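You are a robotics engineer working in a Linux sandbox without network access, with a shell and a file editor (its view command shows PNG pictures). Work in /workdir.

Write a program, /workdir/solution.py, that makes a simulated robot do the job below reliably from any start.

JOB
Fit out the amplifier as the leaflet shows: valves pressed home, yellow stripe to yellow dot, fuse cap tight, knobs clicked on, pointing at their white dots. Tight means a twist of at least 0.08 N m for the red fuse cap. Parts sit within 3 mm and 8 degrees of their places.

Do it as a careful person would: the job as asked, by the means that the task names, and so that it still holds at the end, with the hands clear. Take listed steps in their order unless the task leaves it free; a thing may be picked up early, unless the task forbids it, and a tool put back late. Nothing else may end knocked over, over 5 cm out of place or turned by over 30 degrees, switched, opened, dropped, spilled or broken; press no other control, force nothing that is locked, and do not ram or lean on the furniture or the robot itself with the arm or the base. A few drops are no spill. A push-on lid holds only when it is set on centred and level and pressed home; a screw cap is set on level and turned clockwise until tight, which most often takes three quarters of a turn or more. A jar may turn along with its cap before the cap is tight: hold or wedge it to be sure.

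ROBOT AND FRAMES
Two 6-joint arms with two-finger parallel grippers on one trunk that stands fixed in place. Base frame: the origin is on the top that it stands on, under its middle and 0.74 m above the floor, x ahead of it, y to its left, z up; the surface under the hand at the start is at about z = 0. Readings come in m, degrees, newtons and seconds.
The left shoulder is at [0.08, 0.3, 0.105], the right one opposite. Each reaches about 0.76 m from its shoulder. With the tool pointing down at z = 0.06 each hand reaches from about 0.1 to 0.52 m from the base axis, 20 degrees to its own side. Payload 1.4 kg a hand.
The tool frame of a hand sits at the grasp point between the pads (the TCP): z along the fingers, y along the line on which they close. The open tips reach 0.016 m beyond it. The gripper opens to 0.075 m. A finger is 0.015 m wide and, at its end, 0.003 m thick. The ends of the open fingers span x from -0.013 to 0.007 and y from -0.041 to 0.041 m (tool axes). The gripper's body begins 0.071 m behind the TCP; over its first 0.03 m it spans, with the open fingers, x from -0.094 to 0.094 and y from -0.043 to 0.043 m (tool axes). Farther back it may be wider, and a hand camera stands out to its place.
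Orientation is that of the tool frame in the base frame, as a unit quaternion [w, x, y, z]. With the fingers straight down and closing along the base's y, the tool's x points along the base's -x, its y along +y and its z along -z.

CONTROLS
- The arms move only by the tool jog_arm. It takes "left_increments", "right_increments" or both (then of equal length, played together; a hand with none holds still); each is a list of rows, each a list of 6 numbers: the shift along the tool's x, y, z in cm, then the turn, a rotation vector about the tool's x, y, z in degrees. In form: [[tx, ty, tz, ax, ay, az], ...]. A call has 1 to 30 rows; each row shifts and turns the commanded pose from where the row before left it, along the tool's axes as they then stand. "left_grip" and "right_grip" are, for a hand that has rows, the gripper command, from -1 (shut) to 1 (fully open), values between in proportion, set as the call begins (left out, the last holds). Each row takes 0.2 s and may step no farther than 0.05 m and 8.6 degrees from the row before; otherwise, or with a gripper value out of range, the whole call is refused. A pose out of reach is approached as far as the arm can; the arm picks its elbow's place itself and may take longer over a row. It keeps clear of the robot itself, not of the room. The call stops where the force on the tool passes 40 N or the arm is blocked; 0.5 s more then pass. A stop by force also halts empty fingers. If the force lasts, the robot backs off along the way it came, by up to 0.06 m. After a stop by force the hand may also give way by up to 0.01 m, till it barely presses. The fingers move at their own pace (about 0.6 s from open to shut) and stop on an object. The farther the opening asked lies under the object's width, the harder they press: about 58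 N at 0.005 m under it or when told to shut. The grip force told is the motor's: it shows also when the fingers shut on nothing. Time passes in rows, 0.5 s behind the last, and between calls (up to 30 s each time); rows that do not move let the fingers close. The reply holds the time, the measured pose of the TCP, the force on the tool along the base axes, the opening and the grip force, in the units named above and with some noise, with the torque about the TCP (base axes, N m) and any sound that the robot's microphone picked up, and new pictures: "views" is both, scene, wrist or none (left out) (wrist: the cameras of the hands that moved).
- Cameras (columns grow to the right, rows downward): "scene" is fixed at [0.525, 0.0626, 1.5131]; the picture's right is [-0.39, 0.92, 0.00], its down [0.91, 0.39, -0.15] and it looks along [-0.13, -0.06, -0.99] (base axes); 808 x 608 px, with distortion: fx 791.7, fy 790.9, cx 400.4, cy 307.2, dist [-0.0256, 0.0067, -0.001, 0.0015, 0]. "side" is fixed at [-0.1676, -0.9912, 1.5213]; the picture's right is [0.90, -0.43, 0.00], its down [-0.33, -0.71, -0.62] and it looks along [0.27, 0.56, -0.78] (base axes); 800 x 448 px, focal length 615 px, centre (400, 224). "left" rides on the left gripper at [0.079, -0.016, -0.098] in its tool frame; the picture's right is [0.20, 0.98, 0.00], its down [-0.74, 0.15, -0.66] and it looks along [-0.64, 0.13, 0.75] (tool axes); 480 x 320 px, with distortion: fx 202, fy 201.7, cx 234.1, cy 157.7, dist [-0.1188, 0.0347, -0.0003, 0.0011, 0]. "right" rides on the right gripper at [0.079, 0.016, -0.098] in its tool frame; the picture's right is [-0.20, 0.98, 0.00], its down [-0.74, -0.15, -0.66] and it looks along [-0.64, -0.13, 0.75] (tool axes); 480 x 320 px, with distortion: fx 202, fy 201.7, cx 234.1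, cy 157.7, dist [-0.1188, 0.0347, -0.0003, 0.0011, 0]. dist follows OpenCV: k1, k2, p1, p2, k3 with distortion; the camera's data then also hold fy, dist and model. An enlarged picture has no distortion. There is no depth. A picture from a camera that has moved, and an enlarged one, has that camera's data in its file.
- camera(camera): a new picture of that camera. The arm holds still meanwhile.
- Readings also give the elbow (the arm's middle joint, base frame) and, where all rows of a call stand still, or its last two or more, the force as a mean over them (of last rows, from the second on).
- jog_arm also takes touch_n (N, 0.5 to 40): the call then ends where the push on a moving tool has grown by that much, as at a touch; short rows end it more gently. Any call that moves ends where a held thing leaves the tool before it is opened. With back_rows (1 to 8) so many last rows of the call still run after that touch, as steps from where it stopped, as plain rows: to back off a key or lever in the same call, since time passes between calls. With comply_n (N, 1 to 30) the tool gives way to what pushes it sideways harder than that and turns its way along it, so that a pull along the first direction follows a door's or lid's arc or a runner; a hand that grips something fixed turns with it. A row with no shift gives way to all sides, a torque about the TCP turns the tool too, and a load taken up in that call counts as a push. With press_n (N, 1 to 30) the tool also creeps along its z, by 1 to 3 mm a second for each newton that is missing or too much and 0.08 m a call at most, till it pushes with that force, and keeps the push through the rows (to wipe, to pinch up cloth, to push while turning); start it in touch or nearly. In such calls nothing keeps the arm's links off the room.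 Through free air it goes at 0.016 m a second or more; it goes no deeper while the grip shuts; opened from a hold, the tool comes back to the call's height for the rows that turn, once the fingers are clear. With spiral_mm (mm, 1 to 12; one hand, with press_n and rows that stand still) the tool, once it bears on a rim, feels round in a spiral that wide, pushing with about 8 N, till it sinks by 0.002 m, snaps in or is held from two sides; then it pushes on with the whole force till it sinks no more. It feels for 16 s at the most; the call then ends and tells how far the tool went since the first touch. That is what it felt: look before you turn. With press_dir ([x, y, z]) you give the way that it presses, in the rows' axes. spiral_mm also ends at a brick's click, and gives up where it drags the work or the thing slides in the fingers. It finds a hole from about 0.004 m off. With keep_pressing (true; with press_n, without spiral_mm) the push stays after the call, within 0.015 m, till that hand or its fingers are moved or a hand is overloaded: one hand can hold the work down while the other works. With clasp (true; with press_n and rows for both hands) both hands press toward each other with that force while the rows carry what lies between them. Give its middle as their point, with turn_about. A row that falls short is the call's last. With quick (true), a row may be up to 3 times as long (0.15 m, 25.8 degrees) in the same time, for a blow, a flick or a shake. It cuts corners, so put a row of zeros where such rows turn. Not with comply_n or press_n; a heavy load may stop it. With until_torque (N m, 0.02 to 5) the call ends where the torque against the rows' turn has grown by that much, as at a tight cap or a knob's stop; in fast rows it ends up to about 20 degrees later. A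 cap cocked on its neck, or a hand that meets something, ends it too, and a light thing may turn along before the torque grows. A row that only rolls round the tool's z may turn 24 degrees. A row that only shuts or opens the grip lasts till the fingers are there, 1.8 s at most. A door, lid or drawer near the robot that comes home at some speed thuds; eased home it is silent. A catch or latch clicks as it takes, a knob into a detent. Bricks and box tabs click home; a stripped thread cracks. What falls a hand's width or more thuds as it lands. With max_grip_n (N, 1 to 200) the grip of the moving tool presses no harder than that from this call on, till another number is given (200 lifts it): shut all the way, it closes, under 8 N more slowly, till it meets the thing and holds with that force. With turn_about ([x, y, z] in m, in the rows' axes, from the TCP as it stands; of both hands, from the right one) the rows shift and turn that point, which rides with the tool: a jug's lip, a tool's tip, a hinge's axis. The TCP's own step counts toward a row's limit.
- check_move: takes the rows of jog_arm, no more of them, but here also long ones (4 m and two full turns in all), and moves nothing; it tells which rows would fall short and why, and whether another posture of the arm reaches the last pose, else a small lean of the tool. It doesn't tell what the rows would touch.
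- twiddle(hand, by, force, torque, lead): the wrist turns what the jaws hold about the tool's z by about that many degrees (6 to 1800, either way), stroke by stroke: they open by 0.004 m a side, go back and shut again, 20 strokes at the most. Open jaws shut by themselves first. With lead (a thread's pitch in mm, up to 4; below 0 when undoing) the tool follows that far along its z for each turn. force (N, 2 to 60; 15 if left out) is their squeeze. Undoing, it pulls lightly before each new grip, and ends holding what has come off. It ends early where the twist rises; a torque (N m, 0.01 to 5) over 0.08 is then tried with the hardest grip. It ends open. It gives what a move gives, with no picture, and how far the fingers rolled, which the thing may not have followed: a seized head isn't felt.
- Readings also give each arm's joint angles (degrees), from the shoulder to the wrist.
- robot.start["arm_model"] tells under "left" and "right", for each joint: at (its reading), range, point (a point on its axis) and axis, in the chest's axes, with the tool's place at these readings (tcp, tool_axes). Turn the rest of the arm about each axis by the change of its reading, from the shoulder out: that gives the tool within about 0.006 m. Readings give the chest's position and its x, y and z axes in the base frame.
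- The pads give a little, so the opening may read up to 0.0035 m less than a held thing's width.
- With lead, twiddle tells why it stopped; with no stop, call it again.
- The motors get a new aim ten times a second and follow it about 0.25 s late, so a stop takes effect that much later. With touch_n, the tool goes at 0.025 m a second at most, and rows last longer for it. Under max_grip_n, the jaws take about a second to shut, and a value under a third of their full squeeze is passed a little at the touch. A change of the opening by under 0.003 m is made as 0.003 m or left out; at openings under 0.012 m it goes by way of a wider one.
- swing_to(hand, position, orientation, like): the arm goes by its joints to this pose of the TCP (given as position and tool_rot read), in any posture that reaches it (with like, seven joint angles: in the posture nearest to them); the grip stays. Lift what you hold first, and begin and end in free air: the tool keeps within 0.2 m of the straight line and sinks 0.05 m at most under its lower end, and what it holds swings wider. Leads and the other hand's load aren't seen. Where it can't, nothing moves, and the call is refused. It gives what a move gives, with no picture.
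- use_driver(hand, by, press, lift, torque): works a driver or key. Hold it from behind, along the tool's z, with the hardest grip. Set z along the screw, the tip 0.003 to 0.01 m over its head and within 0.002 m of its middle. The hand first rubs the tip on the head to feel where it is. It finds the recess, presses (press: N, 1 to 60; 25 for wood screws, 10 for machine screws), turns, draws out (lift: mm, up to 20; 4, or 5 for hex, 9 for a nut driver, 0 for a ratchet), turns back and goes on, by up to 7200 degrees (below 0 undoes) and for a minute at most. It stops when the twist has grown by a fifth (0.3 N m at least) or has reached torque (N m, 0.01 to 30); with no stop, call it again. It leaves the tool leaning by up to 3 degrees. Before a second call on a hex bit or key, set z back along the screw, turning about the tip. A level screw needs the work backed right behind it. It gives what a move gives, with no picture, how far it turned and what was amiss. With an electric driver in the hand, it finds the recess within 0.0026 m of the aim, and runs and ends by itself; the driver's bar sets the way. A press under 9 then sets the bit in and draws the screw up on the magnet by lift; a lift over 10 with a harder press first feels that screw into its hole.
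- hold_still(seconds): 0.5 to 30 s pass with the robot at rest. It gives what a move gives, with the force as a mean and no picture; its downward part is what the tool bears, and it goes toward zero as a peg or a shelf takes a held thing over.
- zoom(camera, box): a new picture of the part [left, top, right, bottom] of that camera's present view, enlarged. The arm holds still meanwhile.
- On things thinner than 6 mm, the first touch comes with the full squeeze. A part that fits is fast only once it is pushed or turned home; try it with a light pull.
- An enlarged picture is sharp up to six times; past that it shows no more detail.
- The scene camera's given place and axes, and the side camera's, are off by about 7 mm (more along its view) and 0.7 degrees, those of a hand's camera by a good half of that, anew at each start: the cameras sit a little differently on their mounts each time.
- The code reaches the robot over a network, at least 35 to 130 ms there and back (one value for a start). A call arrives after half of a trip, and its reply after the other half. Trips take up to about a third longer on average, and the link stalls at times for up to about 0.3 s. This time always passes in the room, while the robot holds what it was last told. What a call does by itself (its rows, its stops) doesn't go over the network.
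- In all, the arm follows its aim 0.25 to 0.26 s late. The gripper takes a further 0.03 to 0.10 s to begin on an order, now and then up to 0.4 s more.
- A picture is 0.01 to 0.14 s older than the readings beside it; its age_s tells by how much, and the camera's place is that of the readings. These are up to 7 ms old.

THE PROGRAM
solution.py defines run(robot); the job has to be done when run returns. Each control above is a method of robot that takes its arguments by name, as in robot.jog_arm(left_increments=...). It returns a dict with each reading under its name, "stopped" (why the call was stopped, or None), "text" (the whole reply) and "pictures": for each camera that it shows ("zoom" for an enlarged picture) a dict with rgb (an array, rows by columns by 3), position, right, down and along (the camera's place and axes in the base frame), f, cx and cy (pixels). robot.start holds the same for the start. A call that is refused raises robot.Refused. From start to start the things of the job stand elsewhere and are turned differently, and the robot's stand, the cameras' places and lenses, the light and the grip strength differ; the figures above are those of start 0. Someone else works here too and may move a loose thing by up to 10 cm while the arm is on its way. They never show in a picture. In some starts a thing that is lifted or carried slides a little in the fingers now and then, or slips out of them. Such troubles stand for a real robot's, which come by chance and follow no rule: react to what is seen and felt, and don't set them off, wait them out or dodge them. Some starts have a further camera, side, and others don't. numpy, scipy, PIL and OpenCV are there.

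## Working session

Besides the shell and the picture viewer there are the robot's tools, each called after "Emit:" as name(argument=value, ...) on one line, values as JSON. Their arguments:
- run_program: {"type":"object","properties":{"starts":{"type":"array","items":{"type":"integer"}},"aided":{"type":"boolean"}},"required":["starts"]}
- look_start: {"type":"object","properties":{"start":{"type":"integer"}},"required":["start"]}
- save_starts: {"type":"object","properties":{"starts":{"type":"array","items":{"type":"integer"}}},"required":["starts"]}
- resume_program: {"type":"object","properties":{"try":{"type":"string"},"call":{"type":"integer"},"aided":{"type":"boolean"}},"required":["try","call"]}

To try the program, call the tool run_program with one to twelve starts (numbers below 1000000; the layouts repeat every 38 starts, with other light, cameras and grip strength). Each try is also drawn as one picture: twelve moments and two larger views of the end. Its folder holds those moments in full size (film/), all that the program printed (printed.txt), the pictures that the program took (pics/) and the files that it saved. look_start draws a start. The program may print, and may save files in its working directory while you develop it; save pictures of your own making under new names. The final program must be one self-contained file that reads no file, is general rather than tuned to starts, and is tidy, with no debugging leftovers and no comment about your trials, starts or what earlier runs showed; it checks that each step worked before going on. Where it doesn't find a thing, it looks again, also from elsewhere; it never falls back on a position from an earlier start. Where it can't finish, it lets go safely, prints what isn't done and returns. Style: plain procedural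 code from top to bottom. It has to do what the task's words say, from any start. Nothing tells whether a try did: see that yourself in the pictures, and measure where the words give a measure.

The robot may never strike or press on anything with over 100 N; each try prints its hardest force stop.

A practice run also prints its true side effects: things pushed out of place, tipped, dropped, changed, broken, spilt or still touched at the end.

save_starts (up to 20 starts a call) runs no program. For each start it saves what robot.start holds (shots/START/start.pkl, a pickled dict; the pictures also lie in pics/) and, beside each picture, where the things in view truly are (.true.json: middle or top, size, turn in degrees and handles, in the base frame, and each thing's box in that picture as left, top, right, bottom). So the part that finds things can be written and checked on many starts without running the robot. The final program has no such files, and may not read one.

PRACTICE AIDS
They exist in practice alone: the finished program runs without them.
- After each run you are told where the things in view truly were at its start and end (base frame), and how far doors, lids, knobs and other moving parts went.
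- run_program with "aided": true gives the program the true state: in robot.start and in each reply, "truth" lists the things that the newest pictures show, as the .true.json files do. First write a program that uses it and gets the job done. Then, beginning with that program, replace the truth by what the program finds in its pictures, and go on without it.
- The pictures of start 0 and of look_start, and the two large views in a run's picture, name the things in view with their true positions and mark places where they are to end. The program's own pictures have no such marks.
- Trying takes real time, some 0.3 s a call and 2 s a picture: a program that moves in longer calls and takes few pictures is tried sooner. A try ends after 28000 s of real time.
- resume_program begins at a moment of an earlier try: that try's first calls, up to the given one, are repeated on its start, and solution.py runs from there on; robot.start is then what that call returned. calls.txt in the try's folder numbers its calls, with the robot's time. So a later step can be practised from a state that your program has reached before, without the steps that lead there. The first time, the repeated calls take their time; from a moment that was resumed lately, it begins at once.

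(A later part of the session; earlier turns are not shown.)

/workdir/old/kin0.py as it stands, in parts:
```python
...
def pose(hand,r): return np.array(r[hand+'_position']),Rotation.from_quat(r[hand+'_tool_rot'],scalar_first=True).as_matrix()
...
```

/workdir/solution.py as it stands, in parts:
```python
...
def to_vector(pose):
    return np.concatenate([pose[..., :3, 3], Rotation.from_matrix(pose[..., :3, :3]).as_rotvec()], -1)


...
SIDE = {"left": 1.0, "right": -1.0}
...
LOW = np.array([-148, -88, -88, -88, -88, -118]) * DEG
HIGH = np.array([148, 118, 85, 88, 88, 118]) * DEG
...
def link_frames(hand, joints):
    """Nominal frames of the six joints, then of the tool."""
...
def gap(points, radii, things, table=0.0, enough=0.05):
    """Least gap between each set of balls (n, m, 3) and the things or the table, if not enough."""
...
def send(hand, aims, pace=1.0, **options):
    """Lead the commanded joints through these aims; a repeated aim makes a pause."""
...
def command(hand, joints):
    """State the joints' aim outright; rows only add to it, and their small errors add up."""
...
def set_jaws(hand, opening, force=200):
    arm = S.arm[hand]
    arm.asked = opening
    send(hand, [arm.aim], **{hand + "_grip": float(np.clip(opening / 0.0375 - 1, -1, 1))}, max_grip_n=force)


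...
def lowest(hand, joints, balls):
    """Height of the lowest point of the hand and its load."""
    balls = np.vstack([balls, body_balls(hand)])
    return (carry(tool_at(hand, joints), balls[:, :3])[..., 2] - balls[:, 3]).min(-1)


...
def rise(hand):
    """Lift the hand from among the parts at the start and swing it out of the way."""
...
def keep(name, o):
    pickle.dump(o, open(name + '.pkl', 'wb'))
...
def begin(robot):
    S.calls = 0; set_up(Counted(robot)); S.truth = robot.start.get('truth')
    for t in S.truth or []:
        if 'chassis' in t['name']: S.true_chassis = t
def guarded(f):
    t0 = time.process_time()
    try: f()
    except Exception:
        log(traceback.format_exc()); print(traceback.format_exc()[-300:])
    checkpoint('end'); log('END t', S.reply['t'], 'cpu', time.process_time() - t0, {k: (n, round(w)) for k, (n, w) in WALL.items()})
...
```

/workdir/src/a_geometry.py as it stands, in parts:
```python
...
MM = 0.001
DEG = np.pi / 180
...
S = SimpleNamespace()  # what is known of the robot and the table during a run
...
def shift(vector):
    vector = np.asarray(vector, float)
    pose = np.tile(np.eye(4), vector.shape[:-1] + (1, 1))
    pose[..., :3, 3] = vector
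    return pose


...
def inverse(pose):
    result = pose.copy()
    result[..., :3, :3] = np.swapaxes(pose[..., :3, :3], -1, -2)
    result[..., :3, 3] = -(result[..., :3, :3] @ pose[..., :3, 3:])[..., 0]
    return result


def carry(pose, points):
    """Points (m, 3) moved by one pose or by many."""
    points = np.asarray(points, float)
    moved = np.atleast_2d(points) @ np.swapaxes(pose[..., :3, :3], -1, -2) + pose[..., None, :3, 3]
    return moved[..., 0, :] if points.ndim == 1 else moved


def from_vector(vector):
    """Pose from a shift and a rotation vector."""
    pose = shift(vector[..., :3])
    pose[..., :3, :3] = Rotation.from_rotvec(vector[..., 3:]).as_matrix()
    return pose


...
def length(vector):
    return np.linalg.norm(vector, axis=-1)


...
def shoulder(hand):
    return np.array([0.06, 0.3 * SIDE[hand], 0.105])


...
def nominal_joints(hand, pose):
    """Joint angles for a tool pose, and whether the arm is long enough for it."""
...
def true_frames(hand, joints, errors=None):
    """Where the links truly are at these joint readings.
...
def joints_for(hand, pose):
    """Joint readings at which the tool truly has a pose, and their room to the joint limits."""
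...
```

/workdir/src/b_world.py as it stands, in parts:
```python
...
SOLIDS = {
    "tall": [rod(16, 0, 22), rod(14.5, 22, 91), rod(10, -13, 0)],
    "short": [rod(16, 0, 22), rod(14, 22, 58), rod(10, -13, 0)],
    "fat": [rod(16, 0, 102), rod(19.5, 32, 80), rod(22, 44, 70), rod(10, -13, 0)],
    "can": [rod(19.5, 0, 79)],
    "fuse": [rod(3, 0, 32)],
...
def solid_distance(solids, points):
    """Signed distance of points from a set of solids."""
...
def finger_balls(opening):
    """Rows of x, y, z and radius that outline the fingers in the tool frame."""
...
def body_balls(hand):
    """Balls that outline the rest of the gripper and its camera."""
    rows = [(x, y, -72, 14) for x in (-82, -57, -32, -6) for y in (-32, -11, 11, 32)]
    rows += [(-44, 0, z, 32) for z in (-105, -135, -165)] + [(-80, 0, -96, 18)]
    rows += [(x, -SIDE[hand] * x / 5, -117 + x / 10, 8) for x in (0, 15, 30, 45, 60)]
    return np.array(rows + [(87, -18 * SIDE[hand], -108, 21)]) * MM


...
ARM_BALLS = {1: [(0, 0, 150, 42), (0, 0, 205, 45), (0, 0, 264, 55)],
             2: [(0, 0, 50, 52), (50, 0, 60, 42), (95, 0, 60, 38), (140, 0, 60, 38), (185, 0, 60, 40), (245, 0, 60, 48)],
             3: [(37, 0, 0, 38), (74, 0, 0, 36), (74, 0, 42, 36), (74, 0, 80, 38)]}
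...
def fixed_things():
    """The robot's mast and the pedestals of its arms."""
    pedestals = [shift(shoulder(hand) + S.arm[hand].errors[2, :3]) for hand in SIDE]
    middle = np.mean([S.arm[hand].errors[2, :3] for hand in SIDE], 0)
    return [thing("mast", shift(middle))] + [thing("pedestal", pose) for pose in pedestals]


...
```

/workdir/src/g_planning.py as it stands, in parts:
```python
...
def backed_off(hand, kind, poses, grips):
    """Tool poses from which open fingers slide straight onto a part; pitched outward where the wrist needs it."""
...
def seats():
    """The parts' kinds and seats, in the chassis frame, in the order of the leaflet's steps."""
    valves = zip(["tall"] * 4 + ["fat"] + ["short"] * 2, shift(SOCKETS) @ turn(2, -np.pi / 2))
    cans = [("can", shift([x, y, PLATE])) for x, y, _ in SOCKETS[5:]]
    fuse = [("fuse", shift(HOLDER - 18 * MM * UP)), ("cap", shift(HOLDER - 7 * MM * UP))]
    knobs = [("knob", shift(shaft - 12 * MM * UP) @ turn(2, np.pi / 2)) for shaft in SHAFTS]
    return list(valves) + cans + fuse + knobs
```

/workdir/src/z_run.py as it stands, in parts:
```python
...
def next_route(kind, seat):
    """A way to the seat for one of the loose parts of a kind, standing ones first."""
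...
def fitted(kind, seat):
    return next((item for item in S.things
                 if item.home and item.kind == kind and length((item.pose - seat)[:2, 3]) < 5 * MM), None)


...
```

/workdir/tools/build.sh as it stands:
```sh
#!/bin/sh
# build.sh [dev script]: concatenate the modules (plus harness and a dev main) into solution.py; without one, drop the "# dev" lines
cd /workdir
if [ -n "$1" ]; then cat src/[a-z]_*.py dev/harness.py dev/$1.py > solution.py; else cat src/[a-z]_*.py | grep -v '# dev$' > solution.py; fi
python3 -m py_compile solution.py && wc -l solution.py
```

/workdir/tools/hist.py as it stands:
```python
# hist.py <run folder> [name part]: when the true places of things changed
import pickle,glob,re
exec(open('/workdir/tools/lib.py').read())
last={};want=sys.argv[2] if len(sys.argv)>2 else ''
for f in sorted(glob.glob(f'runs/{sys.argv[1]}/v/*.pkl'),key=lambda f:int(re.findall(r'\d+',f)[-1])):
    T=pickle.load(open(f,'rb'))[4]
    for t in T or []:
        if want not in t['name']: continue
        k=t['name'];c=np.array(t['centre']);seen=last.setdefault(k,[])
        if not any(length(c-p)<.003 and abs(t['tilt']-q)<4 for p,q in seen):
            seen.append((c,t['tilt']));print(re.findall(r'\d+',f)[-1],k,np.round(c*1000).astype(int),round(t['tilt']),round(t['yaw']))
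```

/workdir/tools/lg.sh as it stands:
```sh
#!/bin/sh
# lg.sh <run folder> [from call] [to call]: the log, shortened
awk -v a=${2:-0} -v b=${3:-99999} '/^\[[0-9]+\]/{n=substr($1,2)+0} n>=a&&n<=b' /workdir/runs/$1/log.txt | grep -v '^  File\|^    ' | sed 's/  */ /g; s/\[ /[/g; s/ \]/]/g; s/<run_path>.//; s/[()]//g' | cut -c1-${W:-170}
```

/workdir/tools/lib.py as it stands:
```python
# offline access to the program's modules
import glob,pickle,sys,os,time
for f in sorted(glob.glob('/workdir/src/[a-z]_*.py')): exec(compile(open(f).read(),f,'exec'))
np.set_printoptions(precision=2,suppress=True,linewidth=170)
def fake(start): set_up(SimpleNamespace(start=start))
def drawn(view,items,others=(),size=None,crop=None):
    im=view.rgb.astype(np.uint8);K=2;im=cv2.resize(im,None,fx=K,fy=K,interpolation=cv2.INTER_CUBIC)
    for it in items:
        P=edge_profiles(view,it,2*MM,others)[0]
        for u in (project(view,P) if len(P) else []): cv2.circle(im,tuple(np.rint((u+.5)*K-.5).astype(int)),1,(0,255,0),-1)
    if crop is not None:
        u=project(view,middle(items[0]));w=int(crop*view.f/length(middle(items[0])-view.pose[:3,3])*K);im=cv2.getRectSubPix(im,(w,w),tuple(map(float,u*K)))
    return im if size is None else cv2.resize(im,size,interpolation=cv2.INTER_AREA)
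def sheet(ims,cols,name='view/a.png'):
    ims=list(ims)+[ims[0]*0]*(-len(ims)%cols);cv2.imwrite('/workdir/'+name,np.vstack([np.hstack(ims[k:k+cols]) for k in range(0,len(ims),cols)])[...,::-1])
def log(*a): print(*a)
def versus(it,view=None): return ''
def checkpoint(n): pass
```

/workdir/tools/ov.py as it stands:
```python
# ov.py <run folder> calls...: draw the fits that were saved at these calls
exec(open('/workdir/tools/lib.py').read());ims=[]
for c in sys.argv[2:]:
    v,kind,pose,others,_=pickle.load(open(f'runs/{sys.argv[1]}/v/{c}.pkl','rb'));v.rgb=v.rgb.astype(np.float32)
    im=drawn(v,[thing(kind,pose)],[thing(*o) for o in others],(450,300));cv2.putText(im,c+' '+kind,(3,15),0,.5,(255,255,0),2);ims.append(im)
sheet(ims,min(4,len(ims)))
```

```bash
cd /workdir; tools/brief.sh 033_start41; python3 tools/ov.py 033_start41 $(ls runs/033_start41/v | sed 's/.pkl//' | sort -n | awk '$1>=455 && $1<=500' | head -4) $(ls runs/033_start41/v | sed 's/.pkl//' | sort -n | awk '$1>=650 && $1<=810' | head -12)
```

```text
 scan:s- i:ta2.67e i:ta2.67e i:ta2.63e i:fa2.61u i:sh1.69e i:ta1.73e i:sh2.68e i:kn2.49e i:kn1.66e i:ca1.62u i:kn1.69e i:ca1.59u i:ca1.74u i:fu1.63u
145 tall l c0.2 L0e g0/52 t262 r.56 h.66 >z66 g1 h.66 f-0.4 T1 s9 s20 s25! OK.50 dz2. sp0.
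180 tall l c7.6 L91e g56/55 t317 r.73 h.72 >z18 g56 h.69 b.24 T1 i:ta1.72r
209 tall l c3.0 L0r g0/38 t359 r.65 h.69 >z18 g1 h.72 b.60 T1 i:ta1.69e
234 tall l c0.0 L0e g0/38 t397 r.60 h.69 >z66 g2 h.69 f-0.6 T2 s9 s20 s25! OK.51 dz1.5 sp0.
274 tall l c8.3 L92e g56/14 t453
   276 SWING REFUSED it found no way there; nothing moved
   277 SETBACK the left arm stopped: row 21 row 21: the arm would meet the robot's body; short by 0.005 m and 2.0 degrees scan:s- i:ta2.62e
289 tall l c4.8 L92e g45/55 t478 r.61 h.55 >z18 g45 h.64 b.72 T1 i:ta1.68e
322 tall l c0.0 L0e g0/38 t538 r.67 h.65 >z66 g1 h.68 f-0.4 T2 s9 s20 s25! OK.55 dz1.6 sp0.
362 tall l c6.5 L93e g67/54 t593 r.68
   368 SETBACK the left arm stopped: row 2 row 2: the arm would meet the robot's body; short by 0.005 m and 0.0 degrees scan:s- i:ta2.57e
381 tall l c8.4 L90e g45/55 t623 r.53
   394 SETBACK the left arm stopped: row 1 row 1: the arm would meet the robot's body; short by 0.004 m and 0.0 degrees
   401 gone tall 0.65 6.04 | err [-3. 3.2 -1.7] lean 90/92 scan:s- i:ta2.59e
416 tall l c8.6 L92e g90/11 t678 r.72 h.75 >z17.1 L92 g89 h.79 i:ta2.63e
445 tall l c5.0 L91e g45/55 t739 r.56 h.41 >z18 g45
   471 !! jog_arm stopped in row 1 left hand: the held thing left the tool; the commanded pose is now the measured one None
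   472 SETBACK the left arm stopped: stopped in row 1 left hand: the held thing left the tool; the commanded pose is now the measured one
   473 LOST tall scan:s- i:ta2.69e
493 tall l c5.9 L91e g45/14 t793 r.73 h.67 >z18 g46 h.60 b.68 T1 i:ta1.63r
525 tall l c0.1 L0r g0/38 t839 r.64 h.74 >z66 g1 h.66 f-0.6 T1 s9 s20 s25! OK.54 dz1.2 sp0.
556 fat l c7.9 L97u g67/60 t882 r.67 h.67 >z18 g66 h.65 b.36 T1 i:fa4.54u
593 fat r c3.6 L0u g0/56 t947 r.49 h.47 >z18 g1 h.55 b.49 T1 i:fa2.56e
622 fat r c0.5 L0e g20/56 t989 r.56 h.60 >z66 g19 h.61 f-1.2 T1 s9 s20 s25! OK.61 dz-0.4 sp0.
666 short l c0.9 L0e g10/38 t1052 r.69 h.74 >z66 g11 h.72 f-0.3 T20
   722 SETBACK the short valve does not go in scan:s- >z18 g10 h.74 b.32 T1
742 short l c1.6 L0e g20/38 t1198 r.72 h.73 >z66 g21 h.36 f-0.9 T2 s9 s20 s25! OK.18 dz0.7 sp0.
   775 SETBACK the short valve is not in its seat scan:s- i:sh1.72e
784 short r c1.3 L0e g32/38 t1269 r.72 h.73 >z66 g33
   802 !! jog_arm None pop h.74 f-0.2 T1 s9 s20 s25 s30! OK.74 dz0. sp-2.3
825 short r c8.9 L94e g90/11 t1332 r.68 h.72 >z19.2 L97 g91 h.71 i:sh2.68e
853 short r c5.0 L96e g56/41 t1379 r.71 h.64 >z18 g56 h.61 b.09
   869 SETBACK the small block is not where it was scan:s- >z18 g56 h.58 b.40 T1 i:sh1.68r
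890 short r c2.1 L0r g20/38 t1444 r.68 h.70 >z66 g21 h.71 f-1.5 T3 s9 s20 s25! OK.74 dz0.3 sp-0.
926 can r c0.6 L0u g20/67 t1496 r.65 h.61 >z52 g20 h.76 T5 OK.73 dz-0.1
962 can r c2.1 L0u g20/52 t1542 r.65 h.53 >z52 g22 h.67 T6 OK.79 dz2.2
998 fuse r c1.0 L0u g0/32 t1593 r.64 h.37 >z56 g0 h.39 T1 OK.79 dz1.3
1026 cap r c0.0 L0u g0/21 t1624 r.75 h.76 >z67 g1 h.79 f0.6 T1 OK.79 dz0.7 r.77
   1067 stroke right 70 tilt 0.00 1090 1130 1170
   1196 screwed 0.75 [-0.4 0.8 -4.5] | err [-0.3 -0.3 -0.5] lean 0/0
1196 knob r c1.4 L0e g0/14 t1887 r.65 h.66 >z56 g0 h.65 f-0.9 T1 s20 s25! OK.78 dz-0.1 sp1.2
1234 knob r c2.0 L0e g0/14 t1936 r.65 h.64 >z56 g0 h.67 f-0.8 T1 s20! OK.75 dz-0. sp0.8
1266 knob r c3.3 L0e g10/14 t1978 r.57 h.50 >z56 g10 h.59 f-0.9 T1 s20! OK.75 dz-0.9 sp-1.4
   1299 END t 2032.60 cpu 186.31 {'jog_arm': 1023, 1686, 'zoom': 261, 160, 'swing_to': 13, 7, 'hold_still': 1, 0}
```

View /workdir/view/a.png

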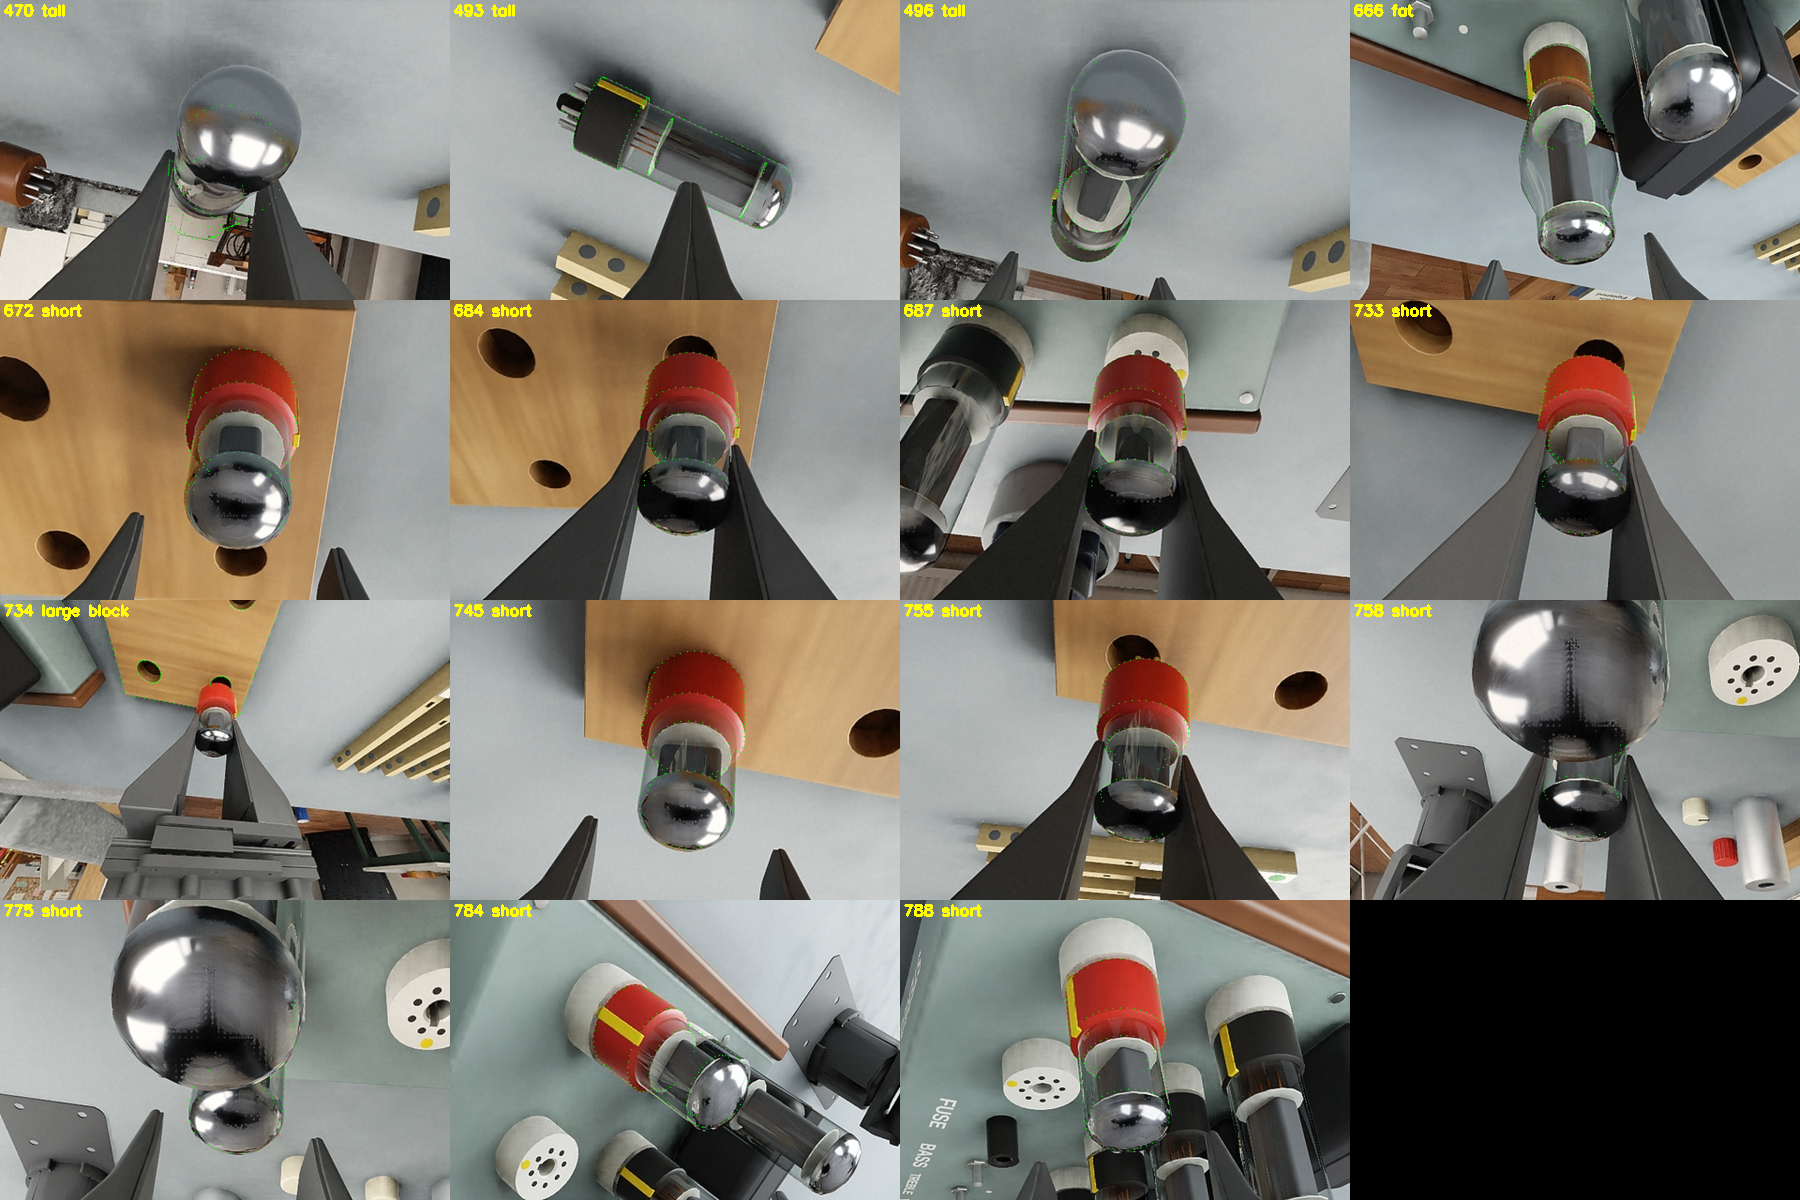

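```bash
cd /workdir; W=150 tools/lg.sh 033_start41 666 722 | head -24;  W=150 tools/lg.sh 033_start41 742 775; W=170 tools/lg.sh 033_start41 445 473; python3 tools/hist.py 033_start41 tall | tail -22
```

```text
[666] seated 0.61 [0.6 0.2 -0.4 0. -0. 0.] 1.0, 0.27, 5 | err [-0. -2.3 -0.9] lean 0/0 spin -2
[666] === leg short left cost 0.9 at [26.2 21.8 4.7] lean 0 exact tilt 10 h 38 open 42 t 1052
[672] reach short left 0.69 [-0.6 0.6 0.] | err [2.2 -0. -0.5] lean 0/0 spin -0
[684] hold 0.74 0.75 apart 1.2 moved [1.2 1.5 -0.2] [-0.6 0.7 0.] w 25.3 | err [1.6 -0.6 0.8] lean 1/1 spin -0
[684] spin exact 0.45, 0.02, 10
[684] put short [156.2 -35.3 66.] lean 0 tilt 11
[687] hold 0.72 0.74 apart 2.9 moved [1. 1.6 -0.2] [-0.7 0.3 0.1] w 25.3 | err [-1.7 -0.2 0.3] lean 0/1 spin 0
[687] spin exact 0.22, 0.04, 11
[695] felt [-0.1 1.4 -0.3] [0.0, 0.8, 3.9]
[695] change [-0.1 -0. -0.2] -0.82
[702] tap 13 [0. 0.] [-0.2 -1.1 10.5] [-0.1, 0.4, 2.3]
[703] tap 13 [0. 0.5] [0. 0.7 12.6] [0.7, 0.2, 4.1]
[704] tap 13 [1.5 0.] [-0. -1.1 10.5] [0.8, -0.9, 3.3]
[705] tap 13 [1.5 0.5] [0.3 0.3 12.3] [0.1, -0.1, 4.5]
[706] tap 13 [-2. 0.5] [-0.6 0.2 12.6] [-0.1, -0.4, 4.0]
[707] tap 13 [2. 0.] [2.5 -0.6 12.4] [-0.1, -0.3, 3.9]
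[708] tap 13 [-2.5 0.] [-1.8 0.3 12.7] [0.8, -1.3, 4.8]
[709] tap 13 [1. 2.] [-0.3 2.3 12.6] [0.3, 0.3, 5.1]
[710] tap 13 [2. 1.5] [1.6 0.9 12.6] [0.7, -0.1, 4.8]
[711] tap 13 [-2. -2.] [-1.4 -2.4 10.1] [1.4, -0.6, 2.9]
[712] tap 13 [1.5 -2.5] [-0. -2.7 10.8] [-0.3, -1.0, 2.7]
[713] tap 13 [2. -2.] [1.7 -2.8 12.5] [0.1, -0.5, 5.2]
[714] tap 13 [-3. -0.5] [-1.4 -0.2 12.6] [0.8, 0.1, 3.0]
[715] tap 13 [2. 2.5] [2.4 2. 12.8] [0.3, 0.5, 4.3]
[742] === leg short left cost 1.6 at [39.9 28. 4.7] lean 0 exact tilt 20 h 38 open 42 t 1198
[745] reach short left 0.72 [-0.9 0.6 0.] | err [2.9 -0.2 -0.5] lean 0/0 spin 0
[755] hold 0.73 0.75 apart 2.4 moved [0.5 1.2 -0.2] [0.2 1. -0.2] w 25.3 | err [3. 0.6 0.4] lean 1/1 spin 0
[755] spin exact 0.01, 0.01, -103
[755] put short [156.2 -35.3 66.] lean 0 tilt 21
[758] hold 0.36 0.45 apart 38.3 moved [2.1 1.2 -0.7] [-0.4 2.1 0.1] w 25.3 | err [-1.1 -0.6 -0.9] lean 1/1 spin 1
[758] spin exact 0.0, -0.77, 0
[761] felt [-2. -1. -0.9] [0.1, 0.2, 4.8]
[761] change [-0. 0.2 0.4] -0.71
[765] tap 13 [0. 0.] [0.1 0.3 12.] [-0.3, 0.8, 5.9]
[766] tap 13 [0. -1.] [1.3 -0.2 9.6] [-0.4, -0.1, 2.7]
[767] sink 5 9 [0.6 1.6 4.1] [-1.0, 0.6, 7.4] 
[768] sink 4 20 [-1.3 3.2 0.9] [-0.9, 1.5, 18.2] 
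[769] relaxed [0.1 0.6 3.7] [-0.2 0.1 -0.2]
[770] sink 4 25 [-2. 5.1 -4.7] [-0.5, -2.7, 21.8] snap
[771] relaxed [-0.5 -0.3 -0.2] [-0.2 0.1 -0.2]
[775] seated 0.18 [-0. 1.2 0.7 -0. 0. 0.] False | err [-0.1 -1.5 0.2] lean 0/1 spin 1
[775] SETBACK the short valve is not in its seat
[445] inspect tall 2 [0.63] 0.63 exact 0.01, 0.97, 129 | err [3. -1.1 -0.2] lean 91/92
[445] === leg tall left cost 5.0 at [46. 38. 1.5] lean 91 exact tilt 45 h 55 open 43 t 739
[448] reach tall left 0.56 [6.2 -1.3 0.] | err [9.2 -2.6 -0.2] lean 91/92
[470] hold 0.41 0.51 apart 18.8 moved [-0.1 0.3 0.8] [0.1 0.5 0.4] w 28.1 | err [11. -2.2 14.8] lean 90/92
[470] spin rough 0.01, 0.04, 102
[470] put tall [264.4 283.2 18.] lean 0 tilt 45
[471] !! jog_arm stopped in row 1 left hand: the held thing left the tool; the commanded pose is now the measured one None
[472] SETBACK the left arm stopped: stopped in row 1 left hand: the held thing left the tool; the commanded pose is now the measured one
[473] LOST tall
209 tall valve [414 204  57] 0 88
223 tall valve [415 205  75] 0 89
225 tall valve [349 270  74] 0 -162
234 tall valve [344 275  57] 0 -161
254 tall valve [343 275  76] 0 -161
257 tall valve [224  24 124] 1 5
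274 tall valve [224  24 105] 1 5
308 tall valve [346 367  34] 91 -69
311 tall valve [278 275  79] 1 -147
322 tall valve [275 267  57] 0 -146
338 tall valve [273 268  76] 0 -146
341 tall valve [283  32 126] 1 8
362 tall valve [281  30 105] 1 6
432 tall valve [213 362  34] 92 -124
434 tall valve [482 369  35] 93 -107
445 tall valve [482 367  15] 92 -100
470 tall valve [478 365  15] 92 -102
511 tall valve [481 366  32] 91 -94
513 tall valve [280 273  75] 1 45
525 tall valve [282 276  57] 0 46
539 tall valve [339  38 126] 1 8
556 tall valve [339  36 105] 0 7
```

```bash
cd /workdir; export OMP_NUM_THREADS=1 OPENBLAS_NUM_THREADS=1; ls runs/033_start41/ck_* | tr '\n' ' ' | sed 's/runs.033_start41.//g'; W=170 tools/lg.sh 033_start41 274 278;  W=170 tools/lg.sh 033_start41 362 395; cat > /tmp/t.py <<'E'
import pickle
exec(open('/workdir/tools/lib.py').read())
def parts(hand,joints,op=.043):
    frames = true_frames(hand, joints)
    balls = np.vstack([finger_balls(op), body_balls(hand)])
    at_tool = carry(frames[6], balls[:, :3])
    links = [np.array(ARM_BALLS[k]) * MM for k in ARM_BALLS]
    points = np.concatenate([at_tool] + [carry(frames[k], link[:, :3]) for k, link in zip(ARM_BALLS, links)], -2)
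    radii = np.concatenate([balls[:, 3]] + [link[:, 3] for link in links])
    out={}
    for kind, frame in (("upper arm", frames[1]), ("forearm", frames[2])):
        d=solid_distance(SOLIDS[kind], carry(inverse(frame), at_tool)) - balls[:, 3]
        out[kind]=(round(d.min()*1000), (balls[d.argmin()]*1000).round())
    for it in fixed_things():
        d=solid_distance(SOLIDS[it.kind], carry(inverse(it.pose), points)) - radii
        out[it.kind+str(round(it.pose[1,3],1))]=(round(d.min()*1000), (balls[d.argmin()]*1000).round() if d.argmin()<len(balls) else d.argmin()-len(balls))
    return {k:v for k,v in out.items() if v[0]<120}
for ck in sys.argv[2:]:
    vars(S).update(pickle.load(open(f'runs/{sys.argv[1]}/ck_{ck}.pkl','rb')))
    kind='tall';seat=next(S.chassis.pose@s for k,s in seats() if k==kind and not fitted(k,S.chassis.pose@s))
    for it in S.things: it.checked=True
    r=next_route(kind,seat)
    for p in (backed_off(r.hand,kind,r.item.pose,r.grip), r.item.pose@r.grip):
        j=joints_for(r.hand,p)[0];print((j/DEG).round(),(p[:3,3]*1000).round(),parts(r.hand,j))
E
python3 /tmp/t.py 033_start41 274 362 381
```

```text
ck_1017.pkl ck_1026.pkl ck_1036.pkl ck_1058.pkl ck_1196.pkl ck_1209.pkl ck_1234.pkl ck_1244.pkl ck_1266.pkl ck_1277.pkl ck_1298.pkl ck_1299.pkl ck_145.pkl ck_162.pkl ck_180.pkl ck_195.pkl ck_207.pkl ck_223.pkl ck_232.pkl ck_254.pkl ck_274.pkl ck_289.pkl ck_308.pkl ck_320.pkl ck_338.pkl ck_362.pkl ck_381.pkl ck_416.pkl ck_432.pkl ck_441.pkl ck_470.pkl ck_493.pkl ck_511.pkl ck_523.pkl ck_537.pkl ck_556.pkl ck_570.pkl ck_582.pkl ck_607.pkl ck_618.pkl ck_641.pkl ck_666.pkl ck_68.pkl ck_684.pkl ck_731.pkl ck_742.pkl ck_755.pkl ck_784.pkl ck_801.pkl ck_825.pkl ck_839.pkl ck_849.pkl ck_866.pkl ck_875.pkl ck_887.pkl ck_902.pkl ck_926.pkl ck_939.pkl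 ck_962.pkl ck_977.pkl ck_998.pkl [274] seated 0.51 [-1.1 0.3 1.5 0. -0. 0.] 1.0, 0.07, -1 | err [-0.1 -0.8 1.5] lean 0/1 spin 1
[274] === leg tall left cost 8.3 at [18.8 37.6 1.3] lean 92 exact tilt 56 h 14 open 39 t 453
[276] SWING REFUSED it found no way there; nothing moved
[277] SETBACK the left arm stopped: row 21 row 21: the arm would meet the robot's body; short by 0.005 m and 2.0 degrees
[362] seated 0.55 [-0.8 -0.1 1.6 0. -0. 0.] 1.0, 0.12, 0 | err [0.2 -1.1 1.6] lean 0/1 spin 0
[362] === leg tall left cost 6.5 at [18.9 37.6 1.4] lean 93 exact tilt 67 h 54 open 43 t 593
[365] reach tall left 0.68 [0.9 1.1 -0.] | err [2.5 -0.5 -1.5] lean 93/92
[368] SETBACK the left arm stopped: row 2 row 2: the arm would meet the robot's body; short by 0.005 m and 0.0 degrees
[376] scan scene ta68 missing []
[381] inspect tall 2 [0.57] 0.57 exact 1.0, 0.15, -1 | err [0.7 -0.6 -1.7] lean 90/92
[381] === leg tall left cost 8.4 at [18.8 37.7 1.4] lean 90 exact tilt 45 h 55 open 36 t 623
[387] reach tall left 0.53 [-3.7 3.8 -0.] | err [-3. 3.2 -1.7] lean 90/92
[394] SETBACK the left arm stopped: row 1 row 1: the arm would meet the robot's body; short by 0.004 m and 0.0 degrees
=== leg tall left cost 8.3 at [18.8  37.64  1.31] lean 92 exact tilt 56 h 14 open 39 t 453
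[ 77. -12.  57.  64. -33. -78.] [195. 384.  57.] {'upper arm': (28, array([-57.,  32., -72.,  14.])), 'forearm': (38, array([ -44.,    0., -165.,   32.])), 'pedestal0.3': (42, array([-83.,  32., -53.,  10.]))}
[ 69. -11.  64.  50. -35. -88.] [214. 367.  23.] {'upper arm': (31, array([-57.,  32., -72.,  14.])), 'forearm': (49, array([ -44.,    0., -165.,   32.])), 'pedestal0.3': (18, array([-83.,  32., -53.,  10.]))}
=== leg tall left cost 6.5 at [18.89 37.57  1.42] lean 93 exact tilt 67 h 54 open 43 t 593
[ 79. -14.  52.  69. -22. -76.] [168. 397.  58.] {'upper arm': (30, array([-49.,  32., -44.,  10.])), 'forearm': (34, array([ -44.,    0., -165.,   32.])), 'pedestal0.3': (55, array([-64.,  32., -44.,  10.]))}
[ 74. -13.  59.  58. -23. -81.] [180. 383.  24.] {'upper arm': (26, array([-32.,  32., -72.,  14.])), 'forearm': (42, array([ -44.,    0., -165.,   32.])), 'pedestal0.3': (26, array([-83.,  32., -53.,  10.]))}
=== leg tall left cost 8.4 at [18.8  37.66  1.43] lean 90 exact tilt 45 h 55 open 36 t 623
[ 79. -14.  49.  77. -42. 104.] [147. 405.  54.] {'upper arm': (32, array([ -4., -32., -44.,  10.])), 'forearm': (27, array([ -44.,    0., -165.,   32.])), 'pedestal0.3': (55, array([  87.,  -18., -108.,   21.]))}
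[ 67. -16.  58.  60. -46.  89.] [175. 384.  22.] {'upper arm': (27, array([ -6., -32., -72.,  14.])), 'forearm': (40, array([ -44.,    0., -165.,   32.])), 'pedestal0.3': (17, array([  87.,  -18., -108.,   21.]))}
```

```bash
cd /workdir; export OMP_NUM_THREADS=1 OPENBLAS_NUM_THREADS=1; cat > dev/x3.py <<'E'
def run(robot):
    begin(robot)
    def go():
        for hand in SIDE: rise(hand)
        S.things = []
        hand = 'left'; set_jaws(hand, 0.043); out = []
        balls = np.vstack([finger_balls(0.043), body_balls(hand)])
        def own(j):
            frames = true_frames(hand, j); at = carry(frames[6], balls[:, :3])
            d = [(solid_distance(SOLIDS[k], carry(inverse(f), at)) - balls[:, 3]).min(-1) for k, f in (("upper arm", frames[1]), ("forearm", frames[2]))]
            return np.minimum(d[0], gap(at, balls[:, 3], fixed_things(), -1.0, 0.2)), d[1]
        for start in ([60, -15, 20, 60, 0, 0], [60, -15, 20, 60, 0, 90], [60, -15, 20, 60, 0, -90], [0, -15, 20, 60, 0, 0], [-65, -15, 20, 60, 0, 0], [-65, -15, 20, 60, 0, 80], [-65, -15, 20, 60, 0, -80]):
            start = np.array(start) * DEG
            send(hand, [start] * 2); command(hand, start)
            here = link_frames(hand, start)[6]
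            J = start + S.random.uniform(-1, 1, (30000, 6)) * np.array([35, 45, 65, 70, 60, 50]) * DEG
            J = J[((J > LOW + 4 * DEG) & (J < HIGH - 4 * DEG)).all(1)]
            J = J[lowest(hand, J, finger_balls(0.043)) > -0.02][:6000]
            a, b = own(J)
            J = J[(a < 0.07) & (a > 0.0)][:130]
            for j in J:
                row = to_vector(inverse(here) @ link_frames(hand, j)[6]) * np.repeat([100, 1 / DEG], 3)
                try: r = robot.check_move(left_increments=[row.tolist()])['text']
                except robot.Refused as e: r = 'REFUSED ' + str(e)
                out.append((start, j, r))
            keep('probe', out)
        print(len(out), out[0][2][:300])
    guarded(go)
E
tools/build.sh x3; python3 -c "import ast;ast.parse(open('solution.py').read())"
```

```text
2270 solution.py
```

Emit:
run_program(starts=[41], aided=true)

```text
start 41: the program ran to its end; ended at 133 s after 927 calls; force stops 0; side effects: none; picture: runs/034_start41/film.png
truly, at the start (base frame, m): amplifier chassis middle [0.29, 0.023, 0.052], turned 6.0 degrees; screening can middle [0.351, -0.24, 0.04], turned -87.0 degrees; screening can middle [0.175, -0.302, 0.04], turned 28.0 degrees; cartridge fuse middle [0.421, -0.327, 0.02], turned -99.0 degrees; tall valve middle [0.212, 0.362, 0.015], turned -125.0 degrees; tall valve middle [0.347, 0.204, 0.057], turned -92.0 degrees; tall valve middle [0.349, 0.367, 0.015], turned -73.0 degrees; tall valve middle [0.493, 0.374, 0.015], turned -76.0 degrees; fat valve middle [0.588, 0.23, 0.023], turned -3.0 degrees; short valve middle [0.278, 0.207, 0.041], turned -92.0 degrees; short valve middle [0.393, -0.159, 0.016], turned -180.0 degrees; red fuse cap middle [0.357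, -0.323, 0.013], turned -102.0 degrees; cream knob middle [0.294, -0.247, 0.009], turned -74.0 degrees; cream knob middle [0.168, -0.187, 0.009], turned 169.0 degrees; cream knob middle [0.229, -0.236, 0.009], turned -81.0 degrees; small valve block middle [0.426, -0.295, 0.009], turned -99.0 degrees
truly, at the end (base frame, m): amplifier chassis middle [0.29, 0.023, 0.052], turned 6.0 degrees; screening can middle [0.351, -0.24, 0.04], turned -87.0 degrees; screening can middle [0.175, -0.302, 0.04], turned 28.0 degrees; tall valve middle [0.212, 0.362, 0.015], turned -125.0 degrees; tall valve middle [0.347, 0.204, 0.057], turned -92.0 degrees; tall valve middle [0.349, 0.367, 0.015], turned -73.0 degrees; tall valve middle [0.493, 0.374, 0.015], turned -76.0 degrees; fat valve middle [0.588, 0.23, 0.023], turned -3.0 degrees; short valve middle [0.278, 0.207, 0.041], turned -92.0 degrees; short valve middle [0.393, -0.159, 0.016], turned -180.0 degrees; red fuse cap middle [0.357, -0.323, 0.013], turned -102.0 degrees; cream knob middle [0.294, -0.247, 0.009], turned -74.0 degrees; cream knob middle [0.168, -0.187, 0.009], turned 169.0 degrees; cream knob middle [0.229, -0.236, 0.009], turned -81.0 degrees; large valve block middle [0.349, 0.237, 0.009], turned -92.0 degrees; small valve block middle [0.426, -0.295, 0.009], turned -99.0 degrees
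910 every row is in reach
```

```bash
cd /workdir; export OMP_NUM_THREADS=1 OPENBLAS_NUM_THREADS=1; cat > tools/selfcol.py <<'E'
import pickle,re,collections
exec(open('/workdir/tools/lib.py').read())
D=pickle.load(open('runs/034_start41/probe.pkl','rb'))
c=collections.Counter(re.sub(r'[-\d.]+','#',r)[:200] for _,_,r in D)
for k,n in c.most_common(8): print(n,k)
E
python3 tools/selfcol.py
```

```text
787 every row is in reach
47 left hand would fall short: row # (row #: joint # at its end (# is at the shoulder); short by # m and # degrees; another posture of the arm reaches the last pose)
35 left hand would fall short: row # (row #: the arm would meet the robot's body; short by # m and # degrees; no clear posture reaches the last pose from here; it does with the tool turned by [#, #, #] d
12 left hand would fall short: row # (row #: the arm would meet the robot's body; short by # m and # degrees; another posture of the arm reaches the last pose)
7 left hand would fall short: row # (row #: the arm would meet the robot's body; short by # m and # degrees; no clear posture reaches the last pose from here)
6 left hand would fall short: row # (row #: joint # at its end (# is at the shoulder); short by # m and # degrees; no clear posture reaches the last pose from here; it does with the tool turned by [#, #
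5 left hand would fall short: row # (row #: the arm can't take that pose from this posture; short by # m and # degrees; another posture of the arm reaches the last pose)
3 left hand would fall short: row # (row #: the arm would meet the other arm; short by # m and # degrees; no clear posture reaches the last pose from here; it does with the tool turned by [#, #, #] degr
```

```bash
cd /workdir; export OMP_NUM_THREADS=1 OPENBLAS_NUM_THREADS=1; cat >> tools/selfcol.py <<'E'
S.arm={h:SimpleNamespace(errors=np.zeros((4,6))) for h in SIDE}
hand='left';balls=np.vstack([finger_balls(.043),body_balls(hand)])
def parts(j):
    fr=link_frames(hand,j);at=carry(fr[6],balls[:,:3]);o=[]
    for kind,f in (("upper arm",fr[1]),("forearm",fr[2]),('pedestal',shift(shoulder(hand))),('mast',np.eye(4))):
        d=solid_distance(SOLIDS[kind],carry(inverse(f),at))-balls[:,3];o.append((d.min()*1000,(balls[d.argmin(),:3]*1000).round().astype(int)))
    return o
B=[];F=[]
for s,j,r in D:
    a,b=link_frames(hand,s)[6],link_frames(hand,j)[6]
    if 'every row' in r: F.append(j)
    elif "robot's body" in r:
        m,d=map(float,re.search(r'short by ([\d.]+) m and ([\d.]+) deg',r).groups())
        v=to_vector(inverse(a)@b);f=1-m/length(v[:3])
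        p=a@from_vector(v*f);jj=nominal_joints(hand,p)[0];B.append(jj)
        if len(sys.argv)>1:
            o=parts(jj);k=np.argmin([x[0] for x in o[::2]+o[3:]]);print((jj/DEG).round(),'%.2f %.2f'%(f,1-d*DEG/length(v[3:])),[round(x[0]) for x in o],(o[::2]+o[3:])[k][1])
B=np.array(B);F=np.array(F)
P=np.array([[x[0] for x in parts(j)] for j in F]);print(np.percentile(P,[0,1,5,20],axis=0))
E
python3 tools/selfcol.py v | tail -62
```

```text
7 left hand would fall short: row # (row #: the arm would meet the robot's body; short by # m and # degrees; no clear posture reaches the last pose from here)
6 left hand would fall short: row # (row #: joint # at its end (# is at the shoulder); short by # m and # degrees; no clear posture reaches the last pose from here; it does with the tool turned by [#, #
5 left hand would fall short: row # (row #: the arm can't take that pose from this posture; short by # m and # degrees; another posture of the arm reaches the last pose)
3 left hand would fall short: row # (row #: the arm would meet the other arm; short by # m and # degrees; no clear posture reaches the last pose from here; it does with the tool turned by [#, #, #] degr
[ 55. -45.  61.  34. -23.  -6.] 0.73 0.72 [-6, 61, 22, 271] [  87  -18 -108]
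[ 77. -10.  58.  64.  43.  20.] 0.82 0.82 [-3, 38, 30, 274] [  87  -18 -108]
[ 64. -43.  56.  38. -46.  20.] 0.80 0.80 [-3, 58, 21, 298] [  87  -18 -108]
[-116.  -14.    1. -155.    0.  171.] 0.55 0.55 [21, -33, 218, 124] [  87  -18 -108]
[ 70. -24.  58.  28. -23.  29.] 0.83 0.83 [29, 65, 42, 336] [  87  -18 -108]
[ 51. -47.  53.  42. -29.  25.] 0.46 0.45 [5, 55, 22, 304] [  87  -18 -108]
[ 66. -46.  67.  27. -16.  36.] 0.85 0.85 [23, 65, 41, 324] [  87  -18 -108]
[ 82. -44.  64.  29.  37. -22.] 0.80 0.81 [30, 63, 41, 330] [  87  -18 -108]
[ 58. -43.  50.  49. -30.  27.] 0.52 0.51 [5, 50, 11, 298] [  87  -18 -108]
[ 67. -44.  63.  46. -49.  72.] 0.88 0.88 [40, 52, 38, 341] [  87  -18 -108]
[ 85. -32.  41.  83.  -4.  46.] 0.97 0.97 [7, 24, 29, 265] [  5 -23  16]
[ 59. -48.  65.  57.  20.  77.] 0.90 0.89 [9, 44, 40, 320] [-32 -32 -72]
[ 50. -32.  63.  46. -23.  49.] 0.95 0.96 [1, 53, 25, 308] [  87  -18 -108]
[-120.  -15.    4. -168.  -12.  -85.] 0.59 0.59 [23, -49, 278, 135] [-64 -32 -44]
[ 50. -51.  67.  53. -44.  81.] 0.90 0.91 [18, 47, 32, 289] [ -6 -32 -72]
[ 58. -38.  70.  37.  31.  50.] 0.88 0.87 [37, 58, 46, 307] [ -6 -32 -72]
[87. -8. 55. 64. 38. 94.] 0.91 0.92 [30, 39, 50, 328] [-82 -32 -72]
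[ 48. -56.  64.  54. -51.  64.] 0.97 0.97 [16, 46, 27, 290] [  87  -18 -108]
[ 62. -40.  68.  43.  45.  98.] 0.96 0.96 [39, 54, 51, 341] [-57 -32 -72]
[68. -3. 41. 82.  6. 90.] 0.81 0.80 [43, 25, 50, 345] [-20 -24  -2]
[ 72. -40.  64.  50. -17.  71.] 0.96 0.94 [30, 50, 24, 332] [  4 -24  -2]
[ 77. -27.  63.  72.  51.  55.] 0.95 0.95 [2, 32, 33, 296] [-82 -32 -72]
[ 61. -56.  74.  39.  17. -69.] 0.96 0.96 [22, 58, 25, 316] [ -44    0 -135]
[ 60. -30.  58.  60.  38. -75.] 0.90 0.89 [22, 42, 34, 333] [ -6  32 -72]
[ 42.  -4.  49.  71.  40. -65.] 0.92 0.92 [29, 33, 27, 281] [  5 -23  11]
[ 79. -17.  46.  73.   6. -78.] 0.84 0.85 [40, 32, 36, 345] [ 5 23 16]
[ 37. -32.  51.  79. -24. -82.] 0.98 0.98 [14, 27, 31, 253] [-64  32 -44]
[  83.   -1.   41.   80.    6. -107.] 0.83 0.84 [51, 26, 28, 349] [ 5 23 16]
[ 74.  -3.  50.  65.  49. -58.] 0.95 0.95 [22, 38, 35, 318] [  87  -18 -108]
[  79.  -34.   62.   50.  -13. -110.] 0.80 0.81 [33, 50, 46, 341] [-82  32 -72]
[ 89. -13.  64.  52. -49. -88.] 0.96 0.97 [33, 48, 30, 335] [-83  32 -53]
[ 44.   4.  39.  86.  19. -81.] 0.86 0.87 [21, 21, 32, 313] [ 5 23 16]
[ 69. -24.  55.  58.  27. -64.] 0.87 0.88 [37, 43, 27, 336] [ 5 23 16]
[  8. -29.  47.  54.  36.   0.] 0.60 0.61 [4, 46, 6, 276] [  87  -18 -108]
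[ -9. -36.  62.  31.  38.   4.] 0.75 0.75 [-10, 63, 18, 263] [  87  -18 -108]
[ 21. -25.  71.   5.  53.  26.] 0.95 0.95 [17, 72, 43, 325] [  87  -18 -108]
[ 33.  -1.  60.  76. -50. -10.] 0.97 0.97 [4, 29, 25, 182] [ -6  32 -72]
[  3. -25.  46.  59.   4.  21.] 0.61 0.61 [3, 43, 13, 285] [  87  -18 -108]
[ 18. -43.  62.  30.  -1.  -3.] 0.71 0.73 [-1, 63, 26, 252] [  87  -18 -108]
[-70. -33.  56.  44.  19.  22.] 0.80 0.80 [-5, 54, 14, 92] [  87  -18 -108]
[-73. -10.  64.  60.  46.  43.] 0.94 0.94 [16, 42, 23, 115] [-32 -32 -72]
[-77.  21.  18.  -5. -19. -46.] 0.97 0.96 [260, 73, 292, 30] [  87  -18 -108]
[-74. -40.  53.  41. -39.  22.] 0.78 0.79 [4, 56, 22, 21] [  87  -18 -108]
[-82. -41.  65.  33. -29.  41.] 0.85 0.85 [23, 61, 38, 17] [-83  32 -53]
[-78. -47.  66.  27.  16. -22.] 0.81 0.81 [26, 65, 45, 71] [  87  -18 -108]
[-78. -34.  62.  51.  22.  87.] 0.78 0.80 [41, 49, 50, 82] [-32 -32 -72]
[-73. -32.  61.  60.  29.  66.] 0.85 0.85 [19, 42, 50, 123] [-32 -32 -72]
[-91. -16.  39.  58. -29.  54.] 0.80 0.79 [67, 44, 85, -25] [-82  32 -72]
[-41. -20.  49.  79.  -6.  79.] 0.97 0.98 [7, 27, 28, 153] [  2 -26 -18]
[-40.  22.  42.  78.  -2.  39.] 0.97 0.97 [22, 28, 9, 143] [  5 -23  16]
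[-92. -44.  46.  40. -38.  95.] 0.86 0.86 [152, 57, 155, -21] [ 4 24  5]
[-87. -23.  59.  56.  27.  98.] 0.78 0.77 [33, 45, 47, 74] [-82 -32 -72]
[-82.  -1.  10.  63.  13. -74.] 0.41 0.41 [210, 40, 242, -48] [  87  -18 -108]
[-65. -36.  63.  54. -34. -90.] 0.85 0.85 [26, 46, 52, 30] [-57  32 -72]
[[ 0.61 22.75  2.32  0.87]
 [ 3.18 23.47 17.26  5.29]
 [11.71 25.47 24.71 13.05]
 [30.69 32.79 44.5  38.95]]
```

```bash
cd /workdir; export OMP_NUM_THREADS=1 OPENBLAS_NUM_THREADS=1; cat >> tools/selfcol.py <<'E'
B=B[(np.abs(B[:,3])<100*DEG)&(B[:,0]>-60*DEG)];F=F[F[:,0]>-60*DEG]
print(len(B),len(F))
def segd(P,a,b):
    t=np.clip(((P-a[:,None])*(b-a)[:,None]).sum(-1)/((b-a)**2).sum(-1)[:,None],0,1);return length(P-a[:,None]-t[...,None]*(b-a)[:,None])
def model(J,p):
    fr=link_frames(hand,J)
    x0,z0,x1,z1,r0,r1,Ru,Rp,zu,zp,xu,w=p
    t=np.linspace(0,1,12)[:,None];pts=np.array([x0,0,z0])*(1-t)+np.array([x1,0,z1])*t;r=r0+(r1-r0)*t[:,0]
    pts=np.vstack([pts+[0,w,0],pts-[0,w,0]]);r=np.r_[r,r]
    P=carry(fr[6],pts*MM)
    du=segd(P,carry(fr[1],np.array([xu,0,zu])*MM),carry(fr[1],np.array([0,0,.264])))/MM-r-Ru
    sh=np.tile(shoulder(hand),(len(J),1));dp=segd(P,sh-[0,0,.105],sh+[0,0,zp*MM])/MM-r-Rp
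    return np.minimum(du,dp).min(1)
from scipy.optimize import differential_evolution as de
def cost(p):
    b,f=model(B,p),model(F,p);return np.log1p((b/3)**2).sum()+np.log1p((np.minimum(f,0)/2)**2).sum()*1.5
r=de(cost,[(-70,10),(-200,-60),(-70,10),(-90,20),(20,70),(0,70),(30,70),(30,70),(-40,60),(-100,30),(-20,20),(0,40)],seed=0,maxiter=250,popsize=12,tol=1e-3)
print(r.x.round(),r.fun);print(np.sort(model(B,r.x)).round());print(np.sort(model(F,r.x))[:40].round())
E
time python3 tools/selfcol.py | tail -8
```

```text
 [11.71 25.47 24.71 13.05]
 [30.69 32.79 44.5  38.95]]
39 525
[   6. -123.  -56.   17.   29.   42.   35.   31.  -17.   25.   20.    3.] 164.41404774576435
[-12.  -2.   1.   1.   2.   3.   5.  10.  10.  12.  14.  15.  15.  16.  16.  19.  20.  21.  23.  26.  27.  27.  29.  31.  31.  33.  34.  41.  42.  50.  50.  54.  55.
  55.  55.  57.  57.  60.  61.]
[-14. -11.  -3.  -1.  -1.  -1.  -0.  -0.  -0.  -0.   1.   1.   2.   2.   4.   4.   5.   6.   7.   7.   7.   8.   9.   9.   9.  11.  11.  13.  13.  13.  13.  13.  14.
  14.  14.  14.  15.  16.  16.  16.]
real	1m4.609s
user	1m3.727s
sys	0m0.052s
```

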